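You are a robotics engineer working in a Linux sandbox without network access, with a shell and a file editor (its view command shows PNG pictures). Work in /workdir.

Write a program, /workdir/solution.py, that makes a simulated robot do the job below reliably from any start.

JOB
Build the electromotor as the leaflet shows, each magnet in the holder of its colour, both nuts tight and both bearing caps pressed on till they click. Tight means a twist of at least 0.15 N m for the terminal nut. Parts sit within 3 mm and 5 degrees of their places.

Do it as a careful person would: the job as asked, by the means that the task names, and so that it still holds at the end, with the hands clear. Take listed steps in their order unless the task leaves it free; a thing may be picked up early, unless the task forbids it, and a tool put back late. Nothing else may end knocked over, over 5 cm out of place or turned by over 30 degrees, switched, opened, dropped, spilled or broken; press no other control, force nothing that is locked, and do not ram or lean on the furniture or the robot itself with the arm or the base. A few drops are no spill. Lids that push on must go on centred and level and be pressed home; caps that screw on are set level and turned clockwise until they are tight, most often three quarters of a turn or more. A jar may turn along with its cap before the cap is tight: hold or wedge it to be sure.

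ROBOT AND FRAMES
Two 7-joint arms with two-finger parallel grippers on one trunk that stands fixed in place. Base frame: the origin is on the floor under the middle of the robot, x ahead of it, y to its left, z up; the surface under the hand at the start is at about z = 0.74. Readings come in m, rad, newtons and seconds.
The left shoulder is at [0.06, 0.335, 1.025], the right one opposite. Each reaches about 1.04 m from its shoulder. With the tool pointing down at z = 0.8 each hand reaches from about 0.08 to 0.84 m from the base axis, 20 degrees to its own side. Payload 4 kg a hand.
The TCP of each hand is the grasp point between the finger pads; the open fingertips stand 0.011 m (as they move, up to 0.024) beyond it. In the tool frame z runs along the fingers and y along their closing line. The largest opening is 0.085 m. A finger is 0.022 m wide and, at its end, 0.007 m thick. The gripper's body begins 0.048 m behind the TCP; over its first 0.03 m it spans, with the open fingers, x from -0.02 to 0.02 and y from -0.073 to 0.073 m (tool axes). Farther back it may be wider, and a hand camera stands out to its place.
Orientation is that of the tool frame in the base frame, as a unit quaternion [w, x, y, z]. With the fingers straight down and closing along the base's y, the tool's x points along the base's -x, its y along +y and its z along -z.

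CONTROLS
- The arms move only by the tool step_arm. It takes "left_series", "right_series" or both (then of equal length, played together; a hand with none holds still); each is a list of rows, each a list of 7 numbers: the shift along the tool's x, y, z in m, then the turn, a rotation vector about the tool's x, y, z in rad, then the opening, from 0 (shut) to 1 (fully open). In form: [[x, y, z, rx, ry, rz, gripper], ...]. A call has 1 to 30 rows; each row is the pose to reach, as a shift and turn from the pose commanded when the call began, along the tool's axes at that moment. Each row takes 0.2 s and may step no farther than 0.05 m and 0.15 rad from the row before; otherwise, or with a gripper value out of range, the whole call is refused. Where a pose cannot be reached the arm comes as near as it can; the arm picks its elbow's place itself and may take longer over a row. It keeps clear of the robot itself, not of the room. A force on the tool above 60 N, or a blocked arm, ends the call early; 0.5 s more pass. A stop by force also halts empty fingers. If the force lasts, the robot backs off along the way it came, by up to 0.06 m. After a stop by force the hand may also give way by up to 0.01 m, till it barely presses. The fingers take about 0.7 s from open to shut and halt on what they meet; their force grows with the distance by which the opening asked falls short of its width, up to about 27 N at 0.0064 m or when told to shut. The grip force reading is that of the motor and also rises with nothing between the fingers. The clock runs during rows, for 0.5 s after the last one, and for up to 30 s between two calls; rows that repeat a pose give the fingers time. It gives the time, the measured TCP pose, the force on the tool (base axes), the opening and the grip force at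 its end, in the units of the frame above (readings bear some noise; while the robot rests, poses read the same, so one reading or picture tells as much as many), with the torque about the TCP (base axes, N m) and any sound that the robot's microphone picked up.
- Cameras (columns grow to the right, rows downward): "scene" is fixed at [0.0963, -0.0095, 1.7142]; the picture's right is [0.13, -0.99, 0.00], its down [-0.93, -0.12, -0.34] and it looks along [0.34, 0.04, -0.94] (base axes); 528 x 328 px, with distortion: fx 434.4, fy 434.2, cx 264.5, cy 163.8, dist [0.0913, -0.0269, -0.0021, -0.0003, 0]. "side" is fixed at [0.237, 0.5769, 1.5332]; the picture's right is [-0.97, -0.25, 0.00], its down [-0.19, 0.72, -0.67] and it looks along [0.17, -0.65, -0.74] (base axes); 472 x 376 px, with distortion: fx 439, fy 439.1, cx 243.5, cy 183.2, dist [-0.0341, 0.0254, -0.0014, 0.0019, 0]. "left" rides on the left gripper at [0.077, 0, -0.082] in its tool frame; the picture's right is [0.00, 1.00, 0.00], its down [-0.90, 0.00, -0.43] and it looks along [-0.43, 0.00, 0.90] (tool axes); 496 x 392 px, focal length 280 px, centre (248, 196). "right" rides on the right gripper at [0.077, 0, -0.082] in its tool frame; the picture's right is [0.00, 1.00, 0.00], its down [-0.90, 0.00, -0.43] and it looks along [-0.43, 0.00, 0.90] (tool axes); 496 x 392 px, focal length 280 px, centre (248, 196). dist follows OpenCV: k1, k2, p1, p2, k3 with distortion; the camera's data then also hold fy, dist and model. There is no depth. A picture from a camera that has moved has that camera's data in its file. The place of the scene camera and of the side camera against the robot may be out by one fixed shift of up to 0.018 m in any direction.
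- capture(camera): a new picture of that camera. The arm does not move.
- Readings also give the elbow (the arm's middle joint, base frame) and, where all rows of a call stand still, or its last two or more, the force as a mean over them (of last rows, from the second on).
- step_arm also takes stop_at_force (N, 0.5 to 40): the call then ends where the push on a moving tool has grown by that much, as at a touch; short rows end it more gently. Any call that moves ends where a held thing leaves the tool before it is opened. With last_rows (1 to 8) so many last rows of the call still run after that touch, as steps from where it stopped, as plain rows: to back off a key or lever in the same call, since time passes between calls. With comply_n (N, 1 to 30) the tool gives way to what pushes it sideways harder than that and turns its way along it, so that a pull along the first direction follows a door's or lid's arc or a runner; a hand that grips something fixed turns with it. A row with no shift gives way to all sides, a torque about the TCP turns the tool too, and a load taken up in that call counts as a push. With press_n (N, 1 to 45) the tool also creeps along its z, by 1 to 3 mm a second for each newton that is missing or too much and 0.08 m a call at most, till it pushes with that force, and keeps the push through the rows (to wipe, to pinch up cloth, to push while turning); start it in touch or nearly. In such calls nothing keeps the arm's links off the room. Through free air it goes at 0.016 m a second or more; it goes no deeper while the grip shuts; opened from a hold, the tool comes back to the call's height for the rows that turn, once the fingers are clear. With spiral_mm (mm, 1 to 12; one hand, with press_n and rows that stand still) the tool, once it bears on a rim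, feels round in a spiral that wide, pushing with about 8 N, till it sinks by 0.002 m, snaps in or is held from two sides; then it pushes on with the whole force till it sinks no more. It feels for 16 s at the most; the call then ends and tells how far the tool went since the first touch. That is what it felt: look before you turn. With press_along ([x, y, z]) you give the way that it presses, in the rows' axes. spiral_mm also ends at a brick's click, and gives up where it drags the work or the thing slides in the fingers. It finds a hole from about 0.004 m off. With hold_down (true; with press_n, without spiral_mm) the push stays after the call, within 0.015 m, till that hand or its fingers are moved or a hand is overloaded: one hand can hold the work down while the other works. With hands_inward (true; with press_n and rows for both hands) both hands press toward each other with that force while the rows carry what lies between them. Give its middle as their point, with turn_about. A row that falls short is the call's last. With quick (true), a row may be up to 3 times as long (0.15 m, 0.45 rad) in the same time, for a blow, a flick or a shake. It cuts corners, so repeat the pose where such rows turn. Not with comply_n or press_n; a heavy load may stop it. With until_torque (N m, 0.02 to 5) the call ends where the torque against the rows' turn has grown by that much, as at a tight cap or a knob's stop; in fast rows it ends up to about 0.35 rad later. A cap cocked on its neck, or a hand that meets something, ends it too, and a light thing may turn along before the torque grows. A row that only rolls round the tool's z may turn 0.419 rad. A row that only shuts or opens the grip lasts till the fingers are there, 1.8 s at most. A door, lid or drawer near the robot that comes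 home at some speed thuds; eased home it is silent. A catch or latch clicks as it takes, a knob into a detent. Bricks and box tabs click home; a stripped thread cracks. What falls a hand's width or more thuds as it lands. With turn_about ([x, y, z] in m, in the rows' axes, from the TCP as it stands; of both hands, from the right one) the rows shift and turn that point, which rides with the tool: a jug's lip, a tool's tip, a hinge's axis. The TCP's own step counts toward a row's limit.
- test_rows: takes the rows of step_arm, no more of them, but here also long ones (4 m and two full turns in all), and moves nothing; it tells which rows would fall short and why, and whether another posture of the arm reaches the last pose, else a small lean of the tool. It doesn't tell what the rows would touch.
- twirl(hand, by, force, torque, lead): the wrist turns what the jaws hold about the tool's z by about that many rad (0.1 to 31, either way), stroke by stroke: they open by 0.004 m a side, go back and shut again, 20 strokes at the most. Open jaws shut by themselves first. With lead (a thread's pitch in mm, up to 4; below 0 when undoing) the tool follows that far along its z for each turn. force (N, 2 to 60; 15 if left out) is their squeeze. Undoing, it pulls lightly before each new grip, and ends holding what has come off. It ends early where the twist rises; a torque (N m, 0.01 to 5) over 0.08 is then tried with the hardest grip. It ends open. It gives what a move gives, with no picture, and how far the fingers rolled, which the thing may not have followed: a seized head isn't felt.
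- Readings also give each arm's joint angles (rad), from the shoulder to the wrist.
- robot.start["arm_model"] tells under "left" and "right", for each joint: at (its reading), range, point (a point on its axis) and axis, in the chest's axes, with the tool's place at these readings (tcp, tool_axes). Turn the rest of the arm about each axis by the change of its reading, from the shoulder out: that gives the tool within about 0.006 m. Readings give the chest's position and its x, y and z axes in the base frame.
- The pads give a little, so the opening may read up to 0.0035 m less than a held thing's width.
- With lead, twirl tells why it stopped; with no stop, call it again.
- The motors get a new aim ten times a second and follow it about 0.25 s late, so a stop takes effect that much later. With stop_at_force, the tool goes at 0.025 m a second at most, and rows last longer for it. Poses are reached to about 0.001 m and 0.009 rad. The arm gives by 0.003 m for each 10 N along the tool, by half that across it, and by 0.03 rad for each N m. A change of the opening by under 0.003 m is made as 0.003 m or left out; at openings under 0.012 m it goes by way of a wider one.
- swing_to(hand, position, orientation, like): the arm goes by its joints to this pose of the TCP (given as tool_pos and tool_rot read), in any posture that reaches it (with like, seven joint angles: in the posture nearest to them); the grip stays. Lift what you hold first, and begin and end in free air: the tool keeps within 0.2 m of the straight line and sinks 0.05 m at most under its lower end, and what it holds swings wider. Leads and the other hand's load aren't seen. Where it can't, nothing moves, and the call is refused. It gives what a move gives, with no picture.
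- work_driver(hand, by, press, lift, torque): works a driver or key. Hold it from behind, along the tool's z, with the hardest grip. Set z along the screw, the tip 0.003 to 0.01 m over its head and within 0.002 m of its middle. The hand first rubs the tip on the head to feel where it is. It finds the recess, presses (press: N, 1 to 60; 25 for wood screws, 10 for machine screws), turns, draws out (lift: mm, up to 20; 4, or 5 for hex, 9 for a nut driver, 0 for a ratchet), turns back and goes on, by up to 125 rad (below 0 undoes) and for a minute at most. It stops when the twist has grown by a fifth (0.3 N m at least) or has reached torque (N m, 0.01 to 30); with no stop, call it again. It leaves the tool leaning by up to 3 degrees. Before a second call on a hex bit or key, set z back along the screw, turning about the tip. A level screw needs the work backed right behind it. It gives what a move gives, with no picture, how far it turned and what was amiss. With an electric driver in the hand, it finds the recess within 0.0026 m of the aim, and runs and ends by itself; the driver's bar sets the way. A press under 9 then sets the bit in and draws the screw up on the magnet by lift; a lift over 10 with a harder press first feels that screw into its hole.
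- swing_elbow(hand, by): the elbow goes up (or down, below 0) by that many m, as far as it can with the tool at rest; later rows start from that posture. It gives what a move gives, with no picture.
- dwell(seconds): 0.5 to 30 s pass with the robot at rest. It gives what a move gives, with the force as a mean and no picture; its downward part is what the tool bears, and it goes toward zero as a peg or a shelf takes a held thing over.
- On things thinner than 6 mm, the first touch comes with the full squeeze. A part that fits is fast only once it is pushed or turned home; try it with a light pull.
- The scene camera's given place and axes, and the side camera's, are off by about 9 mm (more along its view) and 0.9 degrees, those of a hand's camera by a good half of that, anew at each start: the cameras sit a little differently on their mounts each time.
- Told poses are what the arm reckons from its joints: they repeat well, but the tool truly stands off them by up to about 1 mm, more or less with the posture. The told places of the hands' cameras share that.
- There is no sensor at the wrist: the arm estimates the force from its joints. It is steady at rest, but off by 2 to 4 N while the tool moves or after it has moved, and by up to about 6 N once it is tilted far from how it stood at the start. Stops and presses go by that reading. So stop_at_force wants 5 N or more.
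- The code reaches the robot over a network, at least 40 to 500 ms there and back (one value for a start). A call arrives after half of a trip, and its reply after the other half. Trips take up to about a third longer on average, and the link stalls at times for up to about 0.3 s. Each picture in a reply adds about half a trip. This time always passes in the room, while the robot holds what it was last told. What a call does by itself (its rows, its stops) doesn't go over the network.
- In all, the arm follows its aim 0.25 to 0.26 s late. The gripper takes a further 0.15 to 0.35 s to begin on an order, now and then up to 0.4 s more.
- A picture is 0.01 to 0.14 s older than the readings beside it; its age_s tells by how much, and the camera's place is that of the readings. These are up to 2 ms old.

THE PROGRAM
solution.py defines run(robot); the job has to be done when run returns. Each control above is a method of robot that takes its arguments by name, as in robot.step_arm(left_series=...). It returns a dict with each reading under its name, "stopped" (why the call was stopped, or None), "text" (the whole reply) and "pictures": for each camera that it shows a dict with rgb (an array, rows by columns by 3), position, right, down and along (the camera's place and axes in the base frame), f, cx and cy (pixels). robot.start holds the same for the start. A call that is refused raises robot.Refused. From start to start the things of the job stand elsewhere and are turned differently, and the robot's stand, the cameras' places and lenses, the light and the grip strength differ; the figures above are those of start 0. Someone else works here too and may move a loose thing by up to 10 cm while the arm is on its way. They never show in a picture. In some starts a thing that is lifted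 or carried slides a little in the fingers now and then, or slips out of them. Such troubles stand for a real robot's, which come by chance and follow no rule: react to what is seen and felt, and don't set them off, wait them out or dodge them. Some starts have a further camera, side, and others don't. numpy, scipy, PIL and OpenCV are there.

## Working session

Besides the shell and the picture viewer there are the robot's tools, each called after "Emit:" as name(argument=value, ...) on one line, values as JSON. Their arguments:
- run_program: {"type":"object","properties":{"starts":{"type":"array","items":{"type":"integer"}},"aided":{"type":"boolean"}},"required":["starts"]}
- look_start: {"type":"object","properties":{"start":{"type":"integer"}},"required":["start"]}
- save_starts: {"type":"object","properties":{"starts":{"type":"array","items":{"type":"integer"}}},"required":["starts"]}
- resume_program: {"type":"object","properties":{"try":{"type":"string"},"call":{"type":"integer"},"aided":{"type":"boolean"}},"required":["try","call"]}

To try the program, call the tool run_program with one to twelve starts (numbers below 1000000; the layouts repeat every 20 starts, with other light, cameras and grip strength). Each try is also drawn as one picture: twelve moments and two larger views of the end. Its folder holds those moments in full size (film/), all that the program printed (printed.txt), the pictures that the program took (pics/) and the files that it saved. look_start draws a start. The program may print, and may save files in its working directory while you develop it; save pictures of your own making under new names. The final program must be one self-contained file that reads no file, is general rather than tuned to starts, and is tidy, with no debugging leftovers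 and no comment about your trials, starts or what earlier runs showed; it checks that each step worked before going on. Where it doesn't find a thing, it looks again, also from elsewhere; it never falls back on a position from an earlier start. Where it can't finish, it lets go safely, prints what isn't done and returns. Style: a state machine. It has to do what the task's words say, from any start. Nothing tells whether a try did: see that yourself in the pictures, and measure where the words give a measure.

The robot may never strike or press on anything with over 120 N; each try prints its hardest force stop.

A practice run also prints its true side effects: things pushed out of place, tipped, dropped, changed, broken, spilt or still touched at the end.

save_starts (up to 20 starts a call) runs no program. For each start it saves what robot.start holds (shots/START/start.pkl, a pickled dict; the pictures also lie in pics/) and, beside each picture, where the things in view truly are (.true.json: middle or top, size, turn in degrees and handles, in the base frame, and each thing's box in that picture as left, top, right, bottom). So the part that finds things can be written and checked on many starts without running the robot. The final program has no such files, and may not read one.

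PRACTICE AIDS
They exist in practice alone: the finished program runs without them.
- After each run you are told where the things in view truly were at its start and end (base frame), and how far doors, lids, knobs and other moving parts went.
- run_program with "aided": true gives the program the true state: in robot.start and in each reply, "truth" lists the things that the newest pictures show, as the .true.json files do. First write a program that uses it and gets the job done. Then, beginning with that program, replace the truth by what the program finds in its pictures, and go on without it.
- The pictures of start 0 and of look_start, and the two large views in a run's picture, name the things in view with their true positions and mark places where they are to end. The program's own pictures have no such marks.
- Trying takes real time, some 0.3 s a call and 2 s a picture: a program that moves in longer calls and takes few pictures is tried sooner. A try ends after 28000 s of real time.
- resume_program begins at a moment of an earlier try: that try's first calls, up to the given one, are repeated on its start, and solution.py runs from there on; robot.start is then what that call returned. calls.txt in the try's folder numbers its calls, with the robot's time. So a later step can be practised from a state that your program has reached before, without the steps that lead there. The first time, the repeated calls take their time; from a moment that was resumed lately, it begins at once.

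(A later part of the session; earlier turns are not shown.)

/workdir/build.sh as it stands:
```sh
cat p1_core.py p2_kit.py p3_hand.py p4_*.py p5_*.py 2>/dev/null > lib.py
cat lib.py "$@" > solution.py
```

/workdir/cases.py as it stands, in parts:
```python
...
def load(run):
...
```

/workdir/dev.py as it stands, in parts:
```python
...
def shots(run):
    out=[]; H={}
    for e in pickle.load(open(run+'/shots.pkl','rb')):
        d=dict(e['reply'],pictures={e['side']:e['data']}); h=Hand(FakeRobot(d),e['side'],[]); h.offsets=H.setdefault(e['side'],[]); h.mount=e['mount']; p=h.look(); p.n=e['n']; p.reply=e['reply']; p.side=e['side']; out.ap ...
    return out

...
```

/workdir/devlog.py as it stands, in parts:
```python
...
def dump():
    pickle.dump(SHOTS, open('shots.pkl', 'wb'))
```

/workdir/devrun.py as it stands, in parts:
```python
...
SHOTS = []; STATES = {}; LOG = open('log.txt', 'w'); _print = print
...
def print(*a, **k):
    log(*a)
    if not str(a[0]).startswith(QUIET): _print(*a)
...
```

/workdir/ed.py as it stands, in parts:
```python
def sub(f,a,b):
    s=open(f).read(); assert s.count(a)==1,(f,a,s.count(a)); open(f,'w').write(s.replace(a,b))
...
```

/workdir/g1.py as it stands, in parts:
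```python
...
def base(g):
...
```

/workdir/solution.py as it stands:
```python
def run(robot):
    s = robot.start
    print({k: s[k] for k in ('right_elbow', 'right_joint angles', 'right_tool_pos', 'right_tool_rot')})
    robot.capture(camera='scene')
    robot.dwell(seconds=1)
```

```bash
cd /workdir && sed -n 301,600p p5_job.py; cat devrun.py x4.py
```

```text
        hand = self.hand
        for _ in range(3):
            self.rise()
            if not self.plan_hold():
                break
            goal = self.part.place @ self.hold
            goal[2, 3] = self.base[2, 3] + (HOVER + tip_depth(self.width)) * MM
            if self.pictures and hand.near(goal, 8, 20):
                return self.grasp
            self.fly(goal)
            self.pictures = [hand.look()]
            there = [part for part in self.note_parts(self.pictures[0])
                     if part.kind is self.kind and apart(part.middle, self.part.middle) < 12]
            if not there:
                self.loose = [part for part in self.loose if part is not self.part]
                return self.choose
            self.part = there[0]
            if not self.as_laid_out(self.part):
                break
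        return self.examine

    def study(self, supposed, turned):
        """The part that is being fetched, as pictures from round its supposed place show it."""
        self.pictures = self.look_round(supposed.middle, self.kind.shape.radius, turned)
        self.note_parts(self.pictures[-1])
        mates = [part for part in self.loose if part.kind is self.kind and apart(part.middle, supposed.middle) < 40]
        mate = min(mates, key=lambda part: apart(part.middle, supposed.middle), default=supposed)
        self.loose = [part for part in self.loose if part.kind is not self.kind and part.score > 0.55
                      or min(apart(part.middle, supposed.middle), apart(part.middle, mate.middle)) > 15]
        hints = [supposed.place, mate.place, self.base @ self.todo[0][1]]
        return solve(self.pictures, self.kind, mate.middle, self.base, self.others(), hints)

    def examine(self):
        """Learns just how a part lies that was moved or has fallen; a doubtful find has to show twice."""
        part = self.part
        for turned in 0, 35, -35:
            spot, part = part.middle, self.study(part, turned)
            if part.score > (0.35 if turned and apart(part.middle, spot) < 3 else 0.55):
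                self.part = part
                self.loose = [part, *(other for other in self.loose if not other.overlaps(part))]
                return self.plan
            if part.score < 0.25:
                break
        self.blanks.append(self.part.middle)
        return self.choose

    def plan(self):
        """Finds a way to take that part: as usual if it stands upright, else by a roomy or a tight pinch."""
        if self.part.upright and self.plan_hold() or self.plan_pinch(*ROOMY) or self.plan_pinch(*TIGHT):
            return self.grasp
        raise Trouble("the fingers can't get at the " + self.kind.name)

    def grasp(self):
        """Lowers the open fingers round the part, looks once more, and shuts them."""
        hand, shape, place = self.hand, self.kind.shape, self.part.place
        around = [(BASE, self.base), *self.others()]
        self.fly(backed_off(place @ self.hold, 25), place @ self.hold)
        self.pictures.append(hand.look())
        place, _ = refine(self.pictures, shape, place, (2, 2, 2, 0, 0, 3), around, (6, 4, 3, 2, 1.5))
        if refine(self.pictures[-1:], shape, place, (1, 1, 1, 1, 1, 2), around)[1] < 0.35:
            raise Trouble("the " + self.kind.name + " is not between the fingers")
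        if self.kind is NUT and self.part.upright:
            place = place @ pose(rz=yaw_of(self.part.place) - yaw_of(place))
        if not hand.near(place @ self.hold, 1.5, 1.5):
            hand.feel_to(place @ self.hold)
        hand.grip(0)
        if abs(hand.opening - self.width) > 3:
            raise Trouble("the fingers did not get hold of the " + self.kind.name)
        picture = hand.look()
        place, _ = refine([picture], shape, place, (1, 1, 0, 0, 0, 2), around)
        self.held = inv(picture.hand) @ place
        stand = [(self.kind.stand, place)] if self.kind.stand and self.part.upright else []
        self.imprint = Imprint(picture, shape, place, around + stand)
        self.loose.remove(self.part)
        self.blanks, self.blocked, self.searches, self.mishaps = [], [], 0, 0
        if self.seat is None:
            return self.set_down
        sideways, height, turn = self.off_seat(place)
        if sideways < 3 and height < self.kind.lead and turn < 8:
            yaw = yaw_of(inv(self.base @ self.seat) @ place)
            self.seat = self.seat @ pose(rz=yaw - wrap(yaw, self.kind.twin * DEG))
            return self.insert
        return self.align

    def check_grip(self):
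        if self.hand.opening < self.width - 4:
            raise Trouble("the " + self.kind.name + " slipped out")

    def find_in_hand(self, picture):
        """Follows the held part if it has slid; tells whether it can be made out at all."""
        held, support = self.imprint.find(picture, self.held, [(BASE, self.base), *self.fitted()])
        before, now = (picture.project(carry(inv(self.hand.mount) @ T, self.kind.shape.cloud)) for T in (self.held, held))
        if support > 0.5 and np.linalg.norm(now - before, axis=1).max() > 1.5:
            self.held = held
        return support > 0.5

    def free_place(self):
        """Where on its half of the board the hand can put the part down, upright if it can."""
        hand, shape, hold, obstacles = self.hand, self.kind.shape, inv(self.held), self.obstacles()
        for _, side in ways_down(self.kind, hold, self.width):
            options = []
            for x, y, yaw in itertools.product(range(-70, 91, 32), range(130, 251, 30), range(0, 360, 30)):
                place = self.lookout(hand, x, y, 0, yaw) @ side
                T = place @ hold
                space = clearance(shape, place, obstacles, 30)
                if space > 6 and hand.strain(T) < 0.8 and all(apart(spot, place[:3, 3]) > 45 for spot in self.blocked):
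                    room = room_for(T, self.width + SLACK, obstacles, 10)
                    sideways = abs(math.sin(yaw_of(T) - hand.bearing(T)))
                    options.append((space / 5 + room / 2 - 20 * (room < 3) + 3 * sideways - hand.strain(T) ** 2, place))
            for _, place in sorted(options, key=first, reverse=True)[:8]:
                if hand.reaches(place @ hold):
                    return place
        return self.part.place

    def set_down(self):
        """Puts the held part down on a free spot, to be taken anew."""
        hand = self.hand
        self.seat = None
        self.rise()
        self.check_grip()
        self.find_in_hand(hand.look())
        place = self.free_place()
        self.blocked.append(place[:3, 3])
        self.fly(at(z=12) @ place @ inv(self.held))
        self.check_grip()
        self.find_in_hand(hand.look())
        goal = place @ inv(self.held)
        hand.move(at(z=6) @ goal, at(z=-0.5) @ goal, pace=3, stop_at_force=7)
        self.let_go()
        self.loose.append(Part(self.kind, place, 0.5))
        self.tries += 1
        return self.choose

    # ------------------------------------------------------------ states: fitting it

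    def find_base_again(self, picture, part_place):
        others = [(self.kind.shape, part_place), *self.fitted()]
        base, support = refine([picture], BASE, self.base, (2, 2, 2, 0, 0, 1), others)
        if support < 0.5:
            base, support = refine([picture], BASE, self.base, (8, 8, 2, 0, 0, 4), others, (6, 4, 3, 2, 1.5), slide=20)
        if support < 0.5:
            raise Trouble("can't make out the base")
        self.base = base

    def measure(self):
        """Sees where the part sits in the fingers and where the base is; returns the hand's pose for the seat."""
        self.check_grip()
        picture = self.hand.look()
        if not self.find_in_hand(picture):
            raise Trouble("can't make out the " + self.kind.name + " in the fingers")
        self.find_base_again(picture, picture.hand @ self.held)
        return self.base @ self.seat @ inv(self.held)

    def align(self):
        """Brings the part over its seat and measures both, as it may have slid in the fingers."""
        hand, over = self.hand, at(z=self.kind.lead + 10)
        self.sounds.clear()
        self.fly(over @ self.base @ self.seat @ inv(self.held))
        for _ in range(4):
            goal = over @ self.measure()
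            if hand.near(goal, 3, 2):
                return self.insert
            hand.feel_to(goal)
        raise Trouble("can't line the " + self.kind.name + " up with its seat")

    def insert(self):
        """Lowers the part till it bears, and pushes it home; if it sticks, feels round for the way in."""
        hand, kind = self.hand, self.kind
        goal = self.base @ self.seat @ inv(self.held)
        home = 2 + NUT_RISE * (kind is NUT) + 1.5 * (kind is CAP)
        hand.move(at(z=min(self.height(), kind.lead + 3)) @ goal, at(z=-3) @ goal, pace=3, stop_at_force=6)
        self.check_grip()
        hand.press(kind.push)
        if self.height() > home:
            self.measure()
            sideways, height, turn = self.off_seat(hand.pose @ self.held)
            if height > home and sideways < 2.5 and turn < 4:
                hand.press(kind.push + 4, spiral_mm=2)
        self.check_grip()
        if self.height() > home:
            raise Trouble("the " + kind.name + " does not go into its seat")
        self.turns, self.twists = min(self.height() + 2, NUT_RISE) / PITCH + 0.5, 0
        return {NUT: self.screw, CAP: self.click}.get(kind, self.release)

    def over_stud(self, yaw):
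        """The hand's pose for turning the nut from straight above."""
        return self.base @ self.todo[0][1] @ at(0, 0, self.height() - self.held[2, 3] / MM, yaw)

    def screw(self):
        """Runs the nut down stroke by stroke, with a grip so light that it slips where the nut sticks."""
        hand, loose, light = self.hand, self.width + 5, self.width - 4.5
        middle = 180 + (hand.bearing(hand.pose) - yaw_of(self.base)) / DEG

        def past_middle():
            return wrap((yaw_of(hand.pose) - yaw_of(self.base)) / DEG - middle, 360)

        def roll(by, lead):
            rows = max(math.ceil(abs(by) / 23), 1)
            return [at(0, 0, lead * by / 360 * k / rows, by * k / rows) for k in range(1, rows + 1)]

        while self.turns > 0:
            if not hand.near(self.over_stud(middle + past_middle()), 2, 2):
                hand.grip(loose + 2)
                hand.feel_to(self.over_stud(middle + past_middle()))
            if hand.asked > self.width or past_middle() < 0:
                rows = roll(STROKE / 2 - past_middle(), 0)
                hand.play([at(), *rows, rows[-1]], [loose] * (len(rows) + 1) + [light])
            if abs(hand.opening - self.width) > 3:
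                raise Trouble("the nut is not on its stud")
            start = past_middle()
            hand.play(roll(-STROKE / 2 - start, PITCH), until_torque=0.5)
            self.turns -= max(start - past_middle(), 30) / 360
        return self.tighten

    def tighten(self):
        """Twists the nut to well above the torque that counts as tight."""
        hand = self.hand
        hand.grip(self.width + 5)
        hand.travel(self.over_stud(200), pace=10)
        torque = 0.25 if self.twists < 2 else 0.19
        reply = hand.read(self.robot.twirl(hand=hand.side, by=0.8, lead=PITCH, torque=torque, force=25))
        hand.asked = hand.opening
        if "rose to the torque" in str(reply["stopped"]):
            return self.release
        self.twists, self.turns = self.twists + 1, 0.8
        if self.twists < MOST_TWISTS:
            return self.screw
        raise Trouble("the nut does not get tight")

    def click(self):
        """Presses the cap on till it clicks."""
        for force in 22, 30, 40:
            self.check_grip()
            self.hand.press(force)
            if self.clicked():
                self.hand.press(4, rows=5)
                return self.release
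        raise Trouble("the cap does not click")

    def release(self):
        """Lets go, rises, and sees that the part sits in its place; in doubt, from three sides."""
        hand, (kind, seat) = self.hand, self.todo[0]
        hand.grip(max(self.width + 7, min(hand.opening, FULL_OPENING)))
        self.held = None
        hand.shift(z=45)
        picture = hand.look()
        self.find_base_again(picture, self.base @ seat)
        if not self.sits(kind, seat, [picture], (0, 0, 3, 2, 2, 2)):
            pictures = self.look_round(carry(self.base @ seat, kind.shape.middle), kind.shape.radius)
            if not self.sits(kind, seat, pictures, (2, 2, 2, 2, 2, 2)):
                raise Trouble("the " + kind.name + " does not sit in its place")
        self.done.append(self.todo.pop(0))
        self.sounds.clear()
        self.tries = 0
        return self.choose

    # ------------------------------------------------------------ states: trouble, and the end

    def carrying(self):
        self.hand.grip(self.hand.asked)
        return self.held is not None and self.hand.holds_something() and not self.is_fast()

    def recover(self):
        """Tries once more with a part that is still held, then puts it down; else starts the step anew."""
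        if self.base is None:
            return self.locate
        if not self.layout:
            return self.calibrate
        if self.carrying():
            self.mishaps += 1
            return self.align if self.seat is not None and self.mishaps < 3 else self.set_down
        self.let_go()
        self.rise()
        return self.choose

    def inspect(self):
        """Looks at the finished motor from three sides, to see that all still sits in its place."""
        pictures = self.look_round((self.base @ at(z=40))[:3, 3], 70 * MM)
        for kind, seat in self.done:
            if not self.sits(kind, seat, pictures, (1, 1, 1, 1, 1, 1)):
                print("can't confirm that the " + kind.name + " still sits in its place")
        return None

    def unload(self):
        if self.carrying():
            self.set_down()

    def finish(self):
        """Puts down what is held, clears the hand away, and tells what is left to do."""
        for action in [self.unload] * 3 + [self.let_go, self.park] if self.base is not None else []:
            try:
                action()
            except (Trouble, self.robot.Refused) as trouble:
                print("trouble:", trouble)
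        for kind, _ in self.todo:
            print("not done:", kind.name)


def run(robot):
    Job(robot).run()

# ======== dev only
import pickle, sys, time, traceback
np.set_printoptions(precision=2, suppress=True, linewidth=200)
U = np.array([1e3, 1e3, 1e3, 57.3, 57.3, 57.3])
SHOTS = []; STATES = {}; LOG = open('log.txt', 'w'); _print = print
def log(*a): _print(*a, file=LOG, flush=True)
def print(*a, **k):
    log(*a)
    if not str(a[0]).startswith(QUIET): _print(*a)
T0 = time.time(); LIMIT = 1200; QUIET = ('placed', ' ')
class Guard(BaseException): pass
class Spy:
    def __init__(s, robot):
        s._r = robot; s.start = robot.start; s.Refused = robot.Refused; s.n = 0; s.last = robot.start; s.t = robot.start.get('t', 0)
    def __getattr__(s, name):
        f = getattr(s._r, name)
        def call(**kw):
            if time.time() - T0 > LIMIT or s.n > LIMIT: raise Guard()
            r = f(**kw); s.n += 1
            if name == 'test_rows':
                log(f'   [{s.n} test]', r['text'][:110]); return r
            s.last = r; s.t = r.get('t', s.t)
            extra = [l for l in r['text'].split('\n') if not l.startswith(('t:', 'left_', 'right_', 'chest', 'left joints', 'right joints'))]
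            extra = [l for l in extra if not l.startswith('stops so far')]
            if name != 'capture' and (extra or r.get('stopped')):
                log(f'   [{s.n} {name} t={s.t}]', ' | '.join(extra)[:300])
            return r
        return call
_look = Hand.look
def look(self):
    p = _look(self); r = self.reply
    SHOTS.append(dict(n=self.robot.n, side=self.side, data=self.robot.last['pictures'][self.side], reply={k: v for k, v in r.items() if k not in ('pictures', 'truth', 'arm_model')}, mount=self.mount, truth=self.robot.last.get('truth'), job=snapshot()))
    log(f'   [{self.robot.n} shot {len(SHOTS)-1}]')
    return p
Hand.look = look
_refine = refine
def refine(pictures, shape, place, spread, others=(), reaches=(4, 3, 2, 1.5), slide=0, axes=None):
    out = _refine(pictures, shape, place, spread, others, reaches, slide, axes)
    who = sys._getframe(1).f_code.co_name
    if who == 'sits': print('placed', JOB.kind.name if JOB.todo else 'end', unpack(inv(place) @ out[0]) * U, round(out[1], 2))
    elif who not in ('match_blob', 'find_base', 'follow', '<listcomp>', 'find', 'solve'):
        log(f'     refine {who} {"base" if shape is BASE else "part"} moved', unpack(inv(place) @ out[0]) * U, round(out[1], 2))
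    return out
_find = Imprint.find
def find(self, picture, held, others):
    out = _find(self, picture, held, others)
    log('     in hand', (carry(out[0], self.middle) - carry(held, self.middle)) * 1e3, unpack(out[0] @ inv(held))[3:] / DEG, round(out[1], 2))
    return out
Imprint.find = find
_press = Hand.press
def press(self, force, rows=8, **o):
    r = _press(self, force, rows, **o)
    if JOB.held is not None and JOB.seat is not None: log(f'     press {force} {o}', unpack(inv(JOB.base @ JOB.seat) @ self.pose @ JOB.held) * U, 'F', self.force, 'open', self.opening)
    return r
Hand.press = press
_note = Job.note_parts
def note_parts(self, picture):
    seen = _note(self, picture)
    log('     seen', '; '.join(f'{p.kind.name[-6:]} t{tilt_of(p.place)/DEG:.0f} {(carry(inv(self.base), p.middle)*1e3).round().astype(int).tolist()} {yaw_of(p.place)/DEG:.0f} s{p.score:.2f}' for p in seen))
    return seen
Job.note_parts = note_parts
_fih = Job.find_in_hand
def find_in_hand(self, picture):
    old = self.held; ok = _fih(self, picture)
    if self.held is not old: print('slid', (unpack(self.held @ inv(old)) * U).round(1))
    return ok
Job.find_in_hand = find_in_hand
_solve = solve
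def solve(pictures, kind, spot, base, known, seat):
    p = _solve(pictures, kind, spot, base, known, seat)
    log('     solved', (carry(inv(base), p.middle) / MM).round(), 'from', (carry(inv(base), spot) / MM).round(), f'tilt {tilt_of(p.place)/DEG:.0f} s{p.score:.2f}')
    return p
_pinch = Job.plan_pinch
def plan_pinch(self, *a):
    t = time.time(); ok = _pinch(self, *a)
    if ok:
        T = self.part.place @ self.hold; w = ways_down(self.kind, self.hold, self.width)[0][1]
        log(f'     pinch {a[0]} width {self.width} tilt {tilt_of(T)/DEG:.0f} cam {T[2,0]:.2f} side {T[2,1]:.2f} put up {w[2,2]:.0f} tilt {tilt_of(w @ self.hold)/DEG:.0f} {time.time()-t:.1f}s')
    return ok
Job.plan_pinch = plan_pinch
def enc(v):
    if isinstance(v, Kind): return ('K', KINDS.index(v))
    if isinstance(v, Shape): return ('S', [k.stand for k in KINDS].index(v))
    if isinstance(v, Part): return ('P', id(v), KINDS.index(v.kind), v.place, v.score)
    if isinstance(v, Hand): return ('H', v.side)
    if isinstance(v, list): return ('L', [enc(x) for x in v])
    if isinstance(v, tuple): return ('T', [enc(x) for x in v])
    if isinstance(v, Picture): return ('V', None)
    if isinstance(v, Imprint): return ('I', vars(v))
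    return ('V', v)
def dec(e, job, memo):
    k = e[0]
    if k == 'K': return KINDS[e[1]]
    if k == 'S': return KINDS[e[1]].stand
    if k == 'P': return memo.setdefault(e[1], Part(KINDS[e[2]], *e[3:]))
    if k == 'I':
        o = Imprint.__new__(Imprint); vars(o).update(e[1]); return o
    if k == 'H': return job.hands[e[1] == 'right']
    if k == 'L': return [dec(x, job, memo) for x in e[1]]
    if k == 'T': return tuple(dec(x, job, memo) for x in e[1])
    return e[1]
def snapshot():
    return dict(job={k: enc(v) for k, v in vars(JOB).items() if k not in ('robot', 'hands', 'pictures', 'sounds', 'chance') and not callable(v)},
                hands=[dict(mount=h.mount, asked=h.asked, offsets=list(h.offsets)) for h in JOB.hands])
def restore(job, snap):
    memo = {}
    for k, e in snap['job'].items(): setattr(job, k, dec(e, job, memo))
    for h, d in zip(job.hands, snap['hands']): vars(h).update(d)
def traced(name):
    f = getattr(Job, name)
    def state(self):
        STATES[self.robot.n] = (name, snapshot())
        h = self.hand
        log(f'{name} call {self.robot.n} t={self.robot.t} {self.todo[0][0].name if self.todo else ""} {h.side}',
            '' if self.base is None else (unpack(inv(self.base) @ h.pose) * U).round(1), f'open {h.opening:.1f} wrist {h.wrist/DEG:.0f}')
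        if HOOK: 
            other = HOOK(self, name)
            if other: return other
        return f(self)
    state.__name__ = name
    setattr(Job, name, state)
for _n in 'locate calibrate choose search approach grasp align insert screw tighten click release recover inspect finish examine plan set_down'.split():
    if hasattr(Job, _n): traced(_n)
HOOK = None; RESUME = None
def run(robot):
    global JOB
    t0 = time.time()
    try:
        JOB = Job(Spy(robot))
        if RESUME:
            name, snap = pickle.loads(RESUME); restore(JOB, snap); JOB.locate = getattr(JOB, name)
        JOB.run()
    except (Exception, Guard): print(traceback.format_exc())
    _print('robot time', JOB.robot.t, 'real', round(time.time() - t0), 'calls', JOB.robot.n)
    pickle.dump(SHOTS, open('shots.pkl', 'wb')); pickle.dump(STATES, open('states.pkl', 'wb'))

# injected drops
LIMIT = 2400; QUIET = ('placed', ' ', 'trouble', 'slid', 'DROP'); RNG = None; DROPPED = set(); CHANCE = 0.5; ONLY = None; SEED = 0
def truth_of(job):
    word = {'red magnet': 'red mag', 'blue magnet': 'blue mag'}.get(job.kind.name, job.kind.name)
    return [((carry(inv(job.base), np.array(t['centre'])) / MM).round().astype(int).tolist(), t.get('tilt')) for t in job.robot.last.get('truth') or [] if word in t['name']]
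def hook(job, name):
    global RNG
    if RNG is None: RNG = np.random.default_rng(SEED + int(abs(job.robot.start['pictures']['scene']['position'][0]) * 1e6 + job.robot.start['pictures']['scene']['rgb'].sum()) % 100000)
    if name != 'align' or len(job.todo) in DROPPED or job.held is None: return None
    DROPPED.add(len(job.todo))
    if RNG.random() > CHANCE or ONLY and job.kind not in ONLY: return None
    hand = job.hand
    a = job.raised(hand.pose); c = at(z=job.kind.lead + 10) @ job.base @ job.seat @ inv(job.held); b = job.raised(c)
    u = RNG.random(); f = RNG.uniform(0.15, 1)
    def mix(p, q): 
        T = pose(rz=f * hand.turn_to(q)) @ p; T[:3, 3] = p[:3, 3] + f * (q[:3, 3] - p[:3, 3]); return T
    if u < 0.4: where = 'lift'; hand.travel(mix(hand.pose, a))
    elif u < 0.85: where = 'transit'; hand.travel(a); hand.travel(mix(a, b))
    else: where = 'seat'; hand.travel(a); hand.travel(b); hand.travel(mix(b, c))
    print('DROP', job.kind.name, where, round(f, 2), (carry(inv(job.base), carry(hand.pose @ job.held, job.kind.shape.middle)) / MM).round())
    kick = pose(rx=RNG.uniform(-.06, .06), ry=RNG.uniform(-.12, .12))
    hand.play([kick] * 3, [job.width + 12] * 3)
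    hand.shift(z=25); hand.grip(0)
    raise Trouble('injected drop')
HOOK = hook
_look2 = Hand.look
def look(self):
    p = _look2(self)
    if JOB.base is not None and JOB.todo and JOB.tries and JOB.held is None: log('     truth', truth_of(JOB))
    return p
Hand.look = look
```

```bash
cd /workdir && sh build.sh && grep -n "leant on" runs/*/log.txt | cut -c1-330 | tail -20; cat runs/031_start56/printed.txt | head -30; python3 -c "
import pickle
s=pickle.load(open('shots/0/start.pkl','rb'))
import pprint
pprint.pprint(s['arm_model'])
print([k for k in s])
"
```

```text
runs/029_start51/log.txt:333:   [265 step_arm t=496.2] the right upper arm leant on something, up to 4 N
runs/029_start51/log.txt:334:   [266 step_arm t=500.3] the right upper arm leant on something, up to 7 N
runs/030_start56/log.txt:63:   [63 step_arm t=120.8] the right upper arm leant on something, up to 51 N | hardest press of base, trunk or arm so far: 51 N | stopped in row 7 (right hand): the arm was blocked (upper arm on something outside); the commanded pose is now the measured one
{'right_elbow': [0.2459, -0.624, 1.2609], 'right_joint angles': [-0.981, 0.988, -1.203, 1.963, 0.297, 0.721, 1.368], 'right_tool_pos': [0.4449, -0.2345, 0.876], 'right_tool_rot': [-0.242, 0.66, 0.669, 0.241]}
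{'left': {'at': [-0.02793,
                 0.17279,
                 -0.45413,
                 1.48091,
                 0.07679,
                 1.50412,
                 2.71503],
          'axis': [[0.0, 0.0, -1.0],
                   [-0.0279, 0.9996, 0.0],
                   [0.1718, 0.0048, 0.9851],
                   [0.4069, 0.9104, -0.0754],
                   [0.909, -0.4117, -0.0654],
                   [0.4127, 0.9109, 0.0011],
                   [0.0016, 0.0005, -1.0]],
          'point': [[0.06, 0.33, -0.1284],
                    [0.0599, 0.3354, 0.0],
                    [0.0958, 0.3428, 0.2072],
                    [0.1294, 0.338, 0.415],
                    [0.3162, 0.2463, 0.4018],
                    [0.4125, 0.2026, 0.3949],
                    [0.4127, 0.2025, 0.2275]],
          'range': [[-3.05433, 3.05433],
                    [-2.19911, 2.19911],
                    [-3.05433, 3.05433],
                    [0.03491, 2.53073],
                    [-3.05433, 3.05433],
                    [-2.04204, 2.04204],
                    [-3.05433, 3.05433]],
          'slides': [False, False, False, False, False, False, False],
          'tcp': [0.4129, 0.2026, 0.0854],
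          'tool_axes': [[-1.0, -0.0011, -0.0016],
                        [-0.0011, 1.0, 0.0005],
                        [0.0016, 0.0005, -1.0]]},
 'right': {'at': [-0.42935,
                  0.55117,
                  -1.07355,
                  1.48667,
                  0.48677,
                  1.39277,
                  2.474],
           'axis': [[0.0, 0.0, 1.0],
                    [0.4163, 0.9092, 0.0],
                    [-0.4761, 0.218, -0.8519],
                    [-0.4822, 0.7454, 0.4603],
                    [-0.7727, -0.6095, 0.1774],
                    [-0.6193, 0.7852, -0.0001],
                    [0.0001, 0.0003, 1.0]],
           'point': [[0.06, -0.33, -0.1284],
                     [0.0578, -0.3349, 0.0],
                     [0.1553, -0.3865, 0.1792],
                     [0.2524, -0.4277, 0.3614],
                     [0.4104, -0.2959, 0.3273],
                     [0.4921, -0.2312, 0.3086],
                     [0.492, -0.2311, 0.1411]],
           'range': [[-3.05433, 3.05433],
                     [-2.19911, 2.19911],
                     [-3.05433, 3.05433],
                     [0.03491, 2.53073],
                     [-3.05433, 3.05433],
                     [-2.04204, 2.04204],
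                     [-3.05433, 3.05433]],
           'slides': [False, False, False, False, False, False, False],
           'tcp': [0.492, -0.2311, -0.0009],
           'tool_axes': [[-1.0, -0.0003, 0.0001],
                         [-0.0003, 1.0, -0.0003],
                         [-0.0001, -0.0003, -1.0]]}}
['stopped', 'text', 't', 'left_tool_pos', 'left_tool_rot', 'left_force', 'left_moment', 'left_opening', 'left_grip_force', 'left_joint angles', 'left_elbow', 'right_tool_pos', 'right_tool_rot', 'right_force', 'right_moment', 'right_opening', 'right_grip_force', 'right_joint angles', 'right_elbow', 'chest position', 'chest axes', 'pictures', 'arm_model']
```

```bash
cd /workdir && ls runs/031_start56 runs/031_start56/film shots/16 shots/16/pics 2>/dev/null | head -70; cat ed.py
```

```text
runs/031_start56:
calls.txt
film
film.png
pics
printed.txt
solution.py

runs/031_start56/film:
00_0s.png
01_13s.png
02_20s.png
03_34s.png
04_45s.png
05_57s.png
06_63s.png
07_80s.png
08_98s.png
09_112s.png
10_118s.png
11_123s.png

shots/16:
pics
start.pkl

shots/16/pics:
000_left.json
000_left.png
000_left.true.json
000_right.json
000_right.png
000_right.true.json
000_scene.json
000_scene.png
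000_scene.true.json
000_side.json
000_side.png
000_side.true.json
def sub(f,a,b):
    s=open(f).read(); assert s.count(a)==1,(f,a,s.count(a)); open(f,'w').write(s.replace(a,b))
def between(f,a,b,new):
    s=open(f).read(); i=s.index(a); j=s.index(b,i); open(f,'w').write(s[:i]+new+s[j:])
P1,P2,P3,P4,P5='p1_core.py','p2_kit.py','p3_hand.py','p4_see.py','p5_job.py'
```

```bash
cd /workdir && python3 -c "
import pickle,numpy as np,os
for i in sorted(os.listdir('shots'),key=int):
    s=pickle.load(open(f'shots/{i}/start.pkl','rb'))
    p=s['pictures']
    print(i, np.round(p['scene']['position'],2), np.round(p['side']['position'],2) if 'side' in p else None, np.round(s['left_elbow'],2), np.round(s['right_elbow'],2))
"; python3 - <<'E'
import cv2,numpy as np,os
ims=[]
for i in (16,11):
    for c in ('scene','side'):
        f=f'/workdir/shots/{i}/pics/000_{c}.png'
        im=cv2.imread(f) if os.path.exists(f) else np.zeros((376,528,3),np.uint8)
        ims.append(cv2.resize(im,(600,420)))
cv2.imwrite('/workdir/v/a.png',np.vstack([np.hstack(ims[:2]),np.hstack(ims[2:])]))
E
```

```text
0 [ 0.1  -0.01  1.71] [0.24 0.58 1.53] [0.13 0.34 1.44] [ 0.25 -0.43  1.39]
1 [ 0.31 -0.14  2.12] [ 0.   -0.31  1.62] [0.19 0.32 1.43] [ 0.2  -0.53  1.37]
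2 [ 0.25 -0.04  1.76] [0.27 0.68 1.37] [0.14 0.34 1.44] [ 0.22 -0.49  1.38]
3 [ 0.1  -0.14  2.1 ] [-0.14 -0.4   1.46] [0.22 0.35 1.41] [ 0.27 -0.41  1.38]
4 [0.64 0.08 1.71] [0.08 0.06 2.02] [0.18 0.36 1.43] [ 0.21 -0.33  1.42]
5 [ 0.24 -0.11  1.77] [0.09 0.73 1.2 ] [0.22 0.38 1.41] [ 0.26 -0.41  1.39]
6 [ 0.18 -0.07  1.72] [0.29 0.71 1.34] [0.16 0.33 1.43] [ 0.25 -0.4   1.39]
7 [ 0.21 -0.13  1.69] [0.61 0.54 1.45] [0.21 0.32 1.42] [ 0.22 -0.48  1.38]
8 [0.22 0.04 1.74] [0.41 0.73 1.33] [0.28 0.46 1.36] [ 0.19 -0.34  1.42]
9 [ 0.14 -0.04  1.71] [ 0.76 -0.53  1.43] [0.16 0.33 1.44] [ 0.24 -0.39  1.4 ]
10 [ 0.26 -0.35  2.02] [0.14 0.57 1.33] [0.2  0.36 1.42] [ 0.19 -0.35  1.42]
11 [0.15 0.15 1.72] [0.31 0.73 1.41] [0.19 0.44 1.41] [ 0.21 -0.26  1.41]
12 [0.22 0.12 1.72] [ 0.74 -0.31  1.53] [0.2  0.51 1.38] [ 0.22 -0.28  1.41]
13 [0.11 0.2  2.02] [0.14 0.6  1.35] [0.22 0.36 1.41] [ 0.17 -0.36  1.43]
14 [0.09 0.08 1.72] [ 0.75 -0.33  1.63] [0.18 0.36 1.43] [ 0.18 -0.34  1.43]
15 [0.12 0.2  1.74] [-0.15 -0.28  1.43] [0.23 0.58 1.32] [ 0.21 -0.26  1.41]
16 [0.06 0.04 1.72] [0.09 0.7  1.39] [0.19 0.38 1.42] [ 0.27 -0.38  1.39]
17 [0.77 0.18 2.09] [-0.21 -0.2   1.34] [0.16 0.39 1.43] [ 0.17 -0.25  1.42]
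18 [ 0.04 -0.05  1.69] [0.12 0.57 1.37] [0.21 0.27 1.41] [ 0.2  -0.52  1.37]
19 [0.05 0.21 2.02] [-0.09  0.36  1.43] [0.26 0.36 1.4 ] [ 0.18 -0.39  1.42]
```

View /workdir/v/a.png

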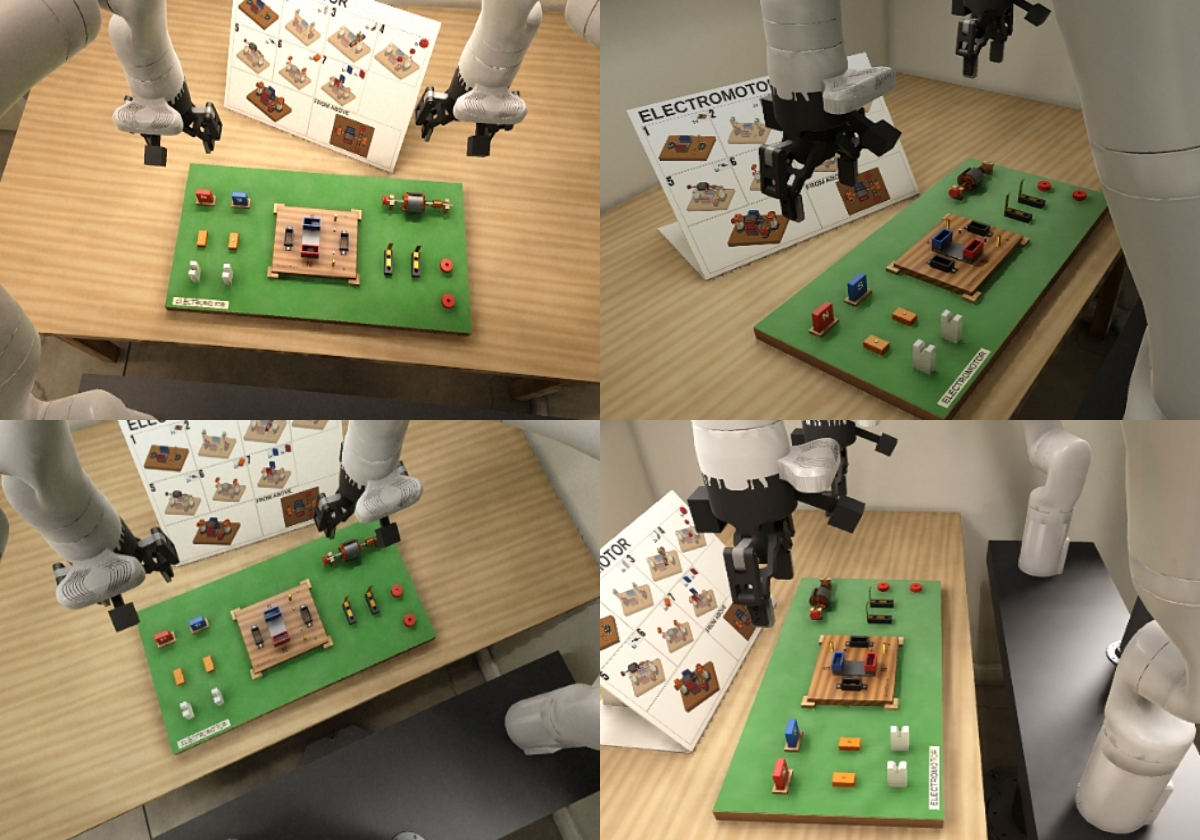

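```bash
cd /workdir && python3 - <<'E'
import pickle,numpy as np,os,json,glob
for i in range(20):
    t=json.load(open(f'shots/{i}/pics/000_scene.true.json'))
    th=t if isinstance(t,list) else t.get('things',t)
    b=[x for x in th if 'base' in x['name']][0]
    print(i,b.get('centre'),[x['name'] for x in th if not any(w in x['name'] for w in ('post','cap','nut','magnet','brush','armature','base'))])
for run in ('025','026','027','029','030'):
    for d in sorted(glob.glob(f'runs/{run}_*')):
        if not os.path.exists(d+'/shots.pkl'): continue
        S=pickle.load(open(d+'/shots.pkl','rb'))
        if not S: continue
        l=np.array([s['reply']['left_elbow'] for s in S if s['side']=='left']); r=np.array([s['reply']['right_elbow'] for s in S if s['side']=='right'])
        print(d, 'left y',l[:,1].min().round(2),l[:,1].max().round(2),'right y',r[:,1].min().round(2),r[:,1].max().round(2))
E
```

```text
0 [0.42, 0.035, 0.786] ['electromotor leaflet', 'electromotor board']
1 [0.47, -0.065, 0.786] ['electromotor board']
2 [0.47, -0.015, 0.786] ['electromotor board']
3 [0.42, 0.035, 0.786] ['electromotor leaflet', 'electromotor board']
4 [0.52, 0.085, 0.786] ['electromotor board']
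5 [0.42, -0.015, 0.786] ['electromotor board', 'electromotor leaflet']
6 [0.42, 0.035, 0.786] ['electromotor board', 'electromotor leaflet']
7 [0.47, -0.015, 0.786] ['electromotor board', 'electromotor leaflet']
8 [0.42, 0.035, 0.786] ['electromotor board', 'electromotor leaflet']
9 [0.47, 0.035, 0.786] ['electromotor board', 'electromotor leaflet']
10 [0.52, -0.015, 0.786] ['electromotor board']
11 [0.42, 0.085, 0.786] ['electromotor board', 'electromotor leaflet']
12 [0.42, 0.085, 0.786] ['electromotor board', 'electromotor leaflet']
13 [0.47, -0.015, 0.786] ['electromotor board', 'electromotor leaflet']
14 [0.47, 0.035, 0.786] ['electromotor board', 'electromotor leaflet']
15 [0.42, 0.135, 0.786] ['electromotor board', 'electromotor leaflet']
16 [0.42, 0.035, 0.786] ['electromotor board', 'electromotor leaflet']
17 [0.47, 0.135, 0.786] ['electromotor board', 'electromotor leaflet']
18 [0.42, -0.065, 0.786] ['electromotor board', 'electromotor leaflet']
19 [0.47, -0.015, 0.786] ['electromotor board', 'electromotor leaflet']
runs/025_start0 left y 0.18 0.66 right y -0.43 -0.0
runs/025_start1 left y 0.1 0.33 right y -0.55 0.02
runs/025_start2 left y 0.13 0.52 right y -0.49 -0.24
runs/025_start4 left y 0.17 0.56 right y -0.33 -0.03
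runs/025_start5 left y 0.16 0.38 right y -0.41 0.02
runs/025_start6 left y 0.18 0.39 right y -0.4 0.05
runs/026_start1 left y -0.01 0.39 right y -0.57 -0.0
runs/026_start10 left y 0.14 0.4 right y -0.64 0.0
runs/026_start11 left y 0.23 0.68 right y -0.27 -0.01
runs/026_start2 left y -0.01 0.35 right y -0.49 -0.05
runs/026_start5 left y 0.17 0.38 right y -0.41 -0.05
runs/026_start7 left y 0.06 0.59 right y -0.48 -0.06
runs/026_start8 left y 0.06 0.51 right y -0.42 -0.17
runs/026_start9 left y 0.02 0.4 right y -0.5 -0.01
runs/027_start10 left y 0.12 0.4 right y -0.35 -0.19
runs/027_start12 left y 0.25 0.73 right y -0.31 -0.04
runs/027_start13 left y 0.03 0.43 right y -0.42 -0.05
runs/027_start14 left y -0.08 0.36 right y -0.34 -0.0
runs/027_start15 left y 0.34 0.6 right y -0.29 -0.0
runs/027_start2 left y 0.04 0.62 right y -0.52 -0.0
runs/027_start5 left y 0.18 0.49 right y -0.5 -0.22
runs/027_start8 left y 0.08 0.46 right y -0.38 -0.03
runs/029_start40 left y 0.17 0.37 right y -0.41 0.01
runs/029_start43 left y 0.17 0.42 right y -0.39 -0.03
runs/029_start46 left y 0.18 0.38 right y -0.39 -0.01
runs/029_start49 left y 0.1 0.61 right y -0.49 0.0
runs/029_start51 left y 0.01 0.72 right y -0.59 0.03
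runs/029_start56 left y 0.2 0.35 right y -0.39 -0.18
runs/029_start57 left y 0.3 0.71 right y -0.38 -0.04
runs/029_start58 left y 0.11 0.42 right y -0.46 -0.17
runs/030_start56 left y 0.19 0.64 right y -0.41 0.0
runs/030_start57 left y 0.29 0.7 right y -0.28 0.09
runs/030_start58 left y 0.1 0.41 right y -0.38 -0.06
runs/030_start61 left y 0.0 0.49 right y -0.57 -0.07
runs/030_start64 left y 0.14 0.57 right y -0.36 0.05
runs/030_start65 left y 0.05 0.64 right y -0.51 0.0
runs/030_start72 left y 0.18 0.69 right y -0.49 0.01
runs/030_start79 left y 0.01 0.64 right y -0.51 0.09
```

```bash
cd /workdir && python3 - <<'E'
import cv2,numpy as np,os
ims=[]
for i,c in ((9,'side'),(12,'side'),(14,'side'),(1,'side'),(3,'side'),(15,'side'),(17,'side'),(17,'scene'),(1,'scene'),(3,'scene'),(19,'scene'),(4,'side')):
    f=f'/workdir/shots/{i}/pics/000_{c}.png'
    im=cv2.resize(cv2.imread(f),(400,300)); cv2.putText(im,f'{i} {c}',(5,20),0,.7,(0,255,255),2); ims.append(im)
cv2.imwrite('/workdir/v/a.png',np.vstack([np.hstack(ims[k:k+3]) for k in range(0,12,3)]))
E
grep -h "test\]" runs/030_start*/log.txt | cut -c1-200 | sed 's/\[[0-9]* test\]//' | sort | uniq -c | sort -rn | head -8
```

```text
     87     every row is in reach
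      4     right hand would fall short: row 3, 4 (row 3: joint 4 at its end (1 is at the shoulder); short by 0.0 m and 0.
      4     left hand would fall short: row 2, 3, 4 (row 2: joint 6, 7 at its end (1 is at the shoulder); short by 0.002 m
      3     left hand would fall short: row 3, 4 (row 3: joint 4 at its end (1 is at the shoulder); short by 0.0 m and 0.5
      2     right hand would fall short: row 2, 3, 4 (row 2: joint 6, 7 at its end (1 is at the shoulder); short by 0.004 
      2     left hand would fall short: row 3, 4 (row 3: joint 4 at its end (1 is at the shoulder); short by 0.0 m and 0.4
      2     left hand would fall short: row 3, 4 (row 3: joint 4 at its end (1 is at the shoulder); short by 0.0 m and 0.3
      2     left hand would fall short: row 2, 3, 4 (row 2: joint 6, 7 at its end (1 is at the shoulder); short by 0.008 m
```

View /workdir/v/a.png

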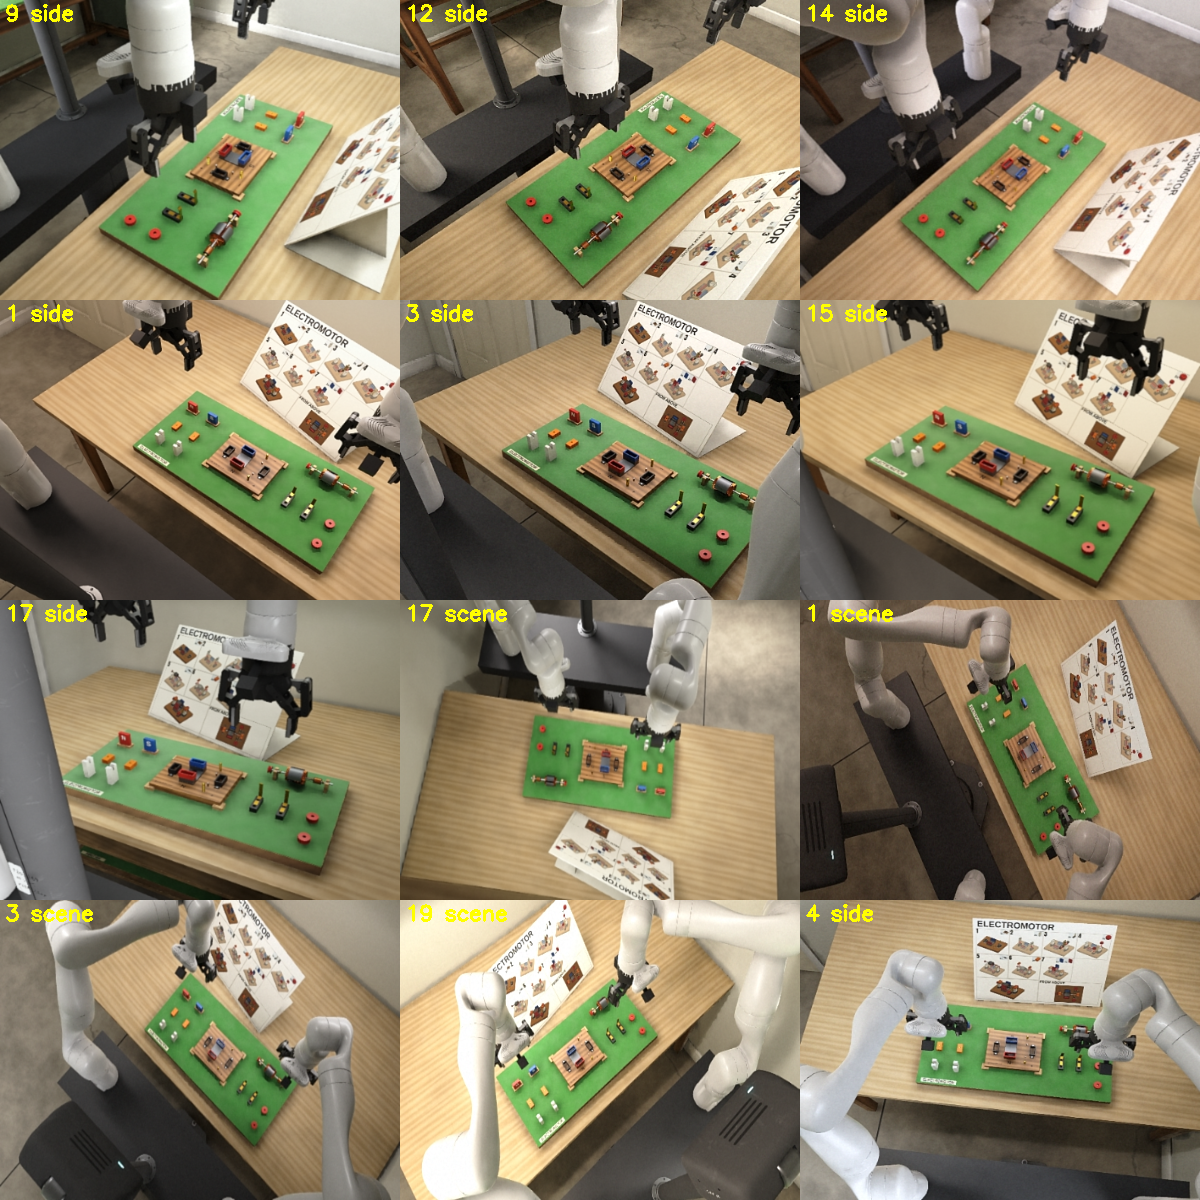

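```bash
cd /workdir && python3 - <<'E'
from ed import *
sub('devrun.py',"            s.last = r; s.t = r.get('t', s.t)\n","            s.last = r; s.t = r.get('t', s.t)\n            if 'left_elbow' in r: TRACK.append((s.n, name, kw, {k: v for k, v in r.items() if k.startswith(('left_', 'right_'))}))\n")
sub('devrun.py',"SHOTS = []; STATES = {};","SHOTS = []; STATES = {}; TRACK = [];")
sub('devrun.py',"    pickle.dump(SHOTS,","    if TRACK and JOB.base is not None: _print('elbows', (np.array([max(t[3]['left_elbow'][1] for t in TRACK), min(t[3]['right_elbow'][1] for t in TRACK)]) - JOB.base[1, 3]).round(2))\n    pickle.dump(TRACK, open('track.pkl', 'wb'))\n    pickle.dump(SHOTS,")
E
sh build.sh devrun.py
```

```text
(no output)
```

Emit:
run_program(starts=[35,37], aided=true)

```text
start 35: the program ran to its end; ended at 644 s after 289 calls; force stops 0; side effects: none; picture: runs/032_start35/film.png
truly, at the start (base frame, m): bearing post middle [0.34, 0.37, 0.789], turned -90.0 degrees; bearing post middle [0.34, 0.305, 0.789], turned -90.0 degrees; wound armature middle [0.51, -0.073, 0.787], turned 0.0 degrees; red magnet block middle [0.49, 0.375, 0.785], turned -90.0 degrees; blue magnet block middle [0.49, 0.3, 0.785], turned -90.0 degrees; brush holder middle [0.394, -0.015, 0.79], turned -90.0 degrees; brush holder middle [0.394, -0.07, 0.79], turned -90.0 degrees; bearing cap middle [0.41, 0.37, 0.772], turned -90.0 degrees; bearing cap middle [0.41, 0.305, 0.772], turned -90.0 degrees; terminal nut middle [0.33, -0.13, 0.772], turned -90.0 degrees; terminal nut middle [0.395, -0.13, 0.772], turned -90.0 degrees; motor base middle [0.42, 0.135, 0.786], turned -90.0 degrees; electromotor board middle [0.425, 0.125, 0.765], turned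 -90.0 degrees; electromotor leaflet middle [0.743, 0.059, 0.873], turned -106.0 degrees
truly, at the end (base frame, m): bearing post middle [0.421, 0.19, 0.805], turned -91.0 degrees; bearing post middle [0.42, 0.077, 0.805], turned -90.0 degrees; wound armature middle [0.421, 0.137, 0.819], turned -1.0 degrees; red magnet block middle [0.394, 0.145, 0.815], turned -91.0 degrees; blue magnet block middle [0.446, 0.145, 0.815], turned -91.0 degrees; brush holder middle [0.39, 0.097, 0.806], turned -90.0 degrees; brush holder middle [0.45, 0.097, 0.806], turned 90.0 degrees; bearing cap middle [0.421, 0.19, 0.832], turned 89.0 degrees; bearing cap middle [0.42, 0.077, 0.832], turned -90.0 degrees; terminal nut middle [0.464, 0.097, 0.8], turned -178.0 degrees; terminal nut middle [0.376, 0.097, 0.8], turned -127.0 degrees; motor base middle [0.42, 0.135, 0.786], turned -90.0 degrees; electromotor board middle [0.425, 0.125, 0.765], turned -90.0 degrees; electromotor leaflet middle [0.743, 0.059, 0.873], turned -106.0 degrees
robot time 643.7 real 424 calls 289
elbows [ 0.46 -0.37]

start 37: the program ran to its end; ended at 786 s after 290 calls; force stops 0; side effects: none; picture: runs/032_start37/film.png
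truly, at the start (base frame, m): bearing post middle [0.39, 0.37, 0.789], turned -90.0 degrees; bearing post middle [0.39, 0.305, 0.789], turned -90.0 degrees; wound armature middle [0.56, -0.073, 0.787], turned 0.0 degrees; red magnet block middle [0.54, 0.375, 0.785], turned -90.0 degrees; blue magnet block middle [0.54, 0.3, 0.785], turned -90.0 degrees; brush holder middle [0.444, -0.015, 0.79], turned -90.0 degrees; brush holder middle [0.444, -0.07, 0.79], turned -90.0 degrees; bearing cap middle [0.46, 0.37, 0.772], turned -90.0 degrees; bearing cap middle [0.46, 0.305, 0.772], turned -90.0 degrees; terminal nut middle [0.38, -0.13, 0.772], turned -90.0 degrees; terminal nut middle [0.445, -0.13, 0.772], turned -90.0 degrees; motor base middle [0.47, 0.135, 0.786], turned -90.0 degrees; electromotor board middle [0.475, 0.125, 0.765], turned -90.0 degrees; electromotor leaflet middle [0.79, 0.217, 0.873], turned -106.0 degrees
truly, at the end (base frame, m): bearing post middle [0.47, 0.19, 0.805], turned -90.0 degrees; bearing post middle [0.471, 0.077, 0.805], turned -90.0 degrees; wound armature middle [0.471, 0.137, 0.819], turned 0.0 degrees; red magnet block middle [0.444, 0.144, 0.815], turned -89.0 degrees; blue magnet block middle [0.496, 0.145, 0.815], turned -90.0 degrees; brush holder middle [0.44, 0.097, 0.806], turned -90.0 degrees; brush holder middle [0.501, 0.097, 0.806], turned 90.0 degrees; bearing cap middle [0.47, 0.19, 0.832], turned 90.0 degrees; bearing cap middle [0.471, 0.077, 0.832], turned -90.0 degrees; terminal nut middle [0.514, 0.097, 0.8], turned -178.0 degrees; terminal nut middle [0.426, 0.097, 0.8], turned -97.0 degrees; motor base middle [0.47, 0.135, 0.786], turned -90.0 degrees; electromotor board middle [0.475, 0.125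, 0.765], turned -90.0 degrees; electromotor leaflet middle [0.79, 0.217, 0.873], turned -106.0 degrees
slid [ 0.5 -0.1 -2.7  0.3  0.8 -0.5]
robot time 785.6 real 501 calls 290
elbows [ 0.25 -0.4 ]
```

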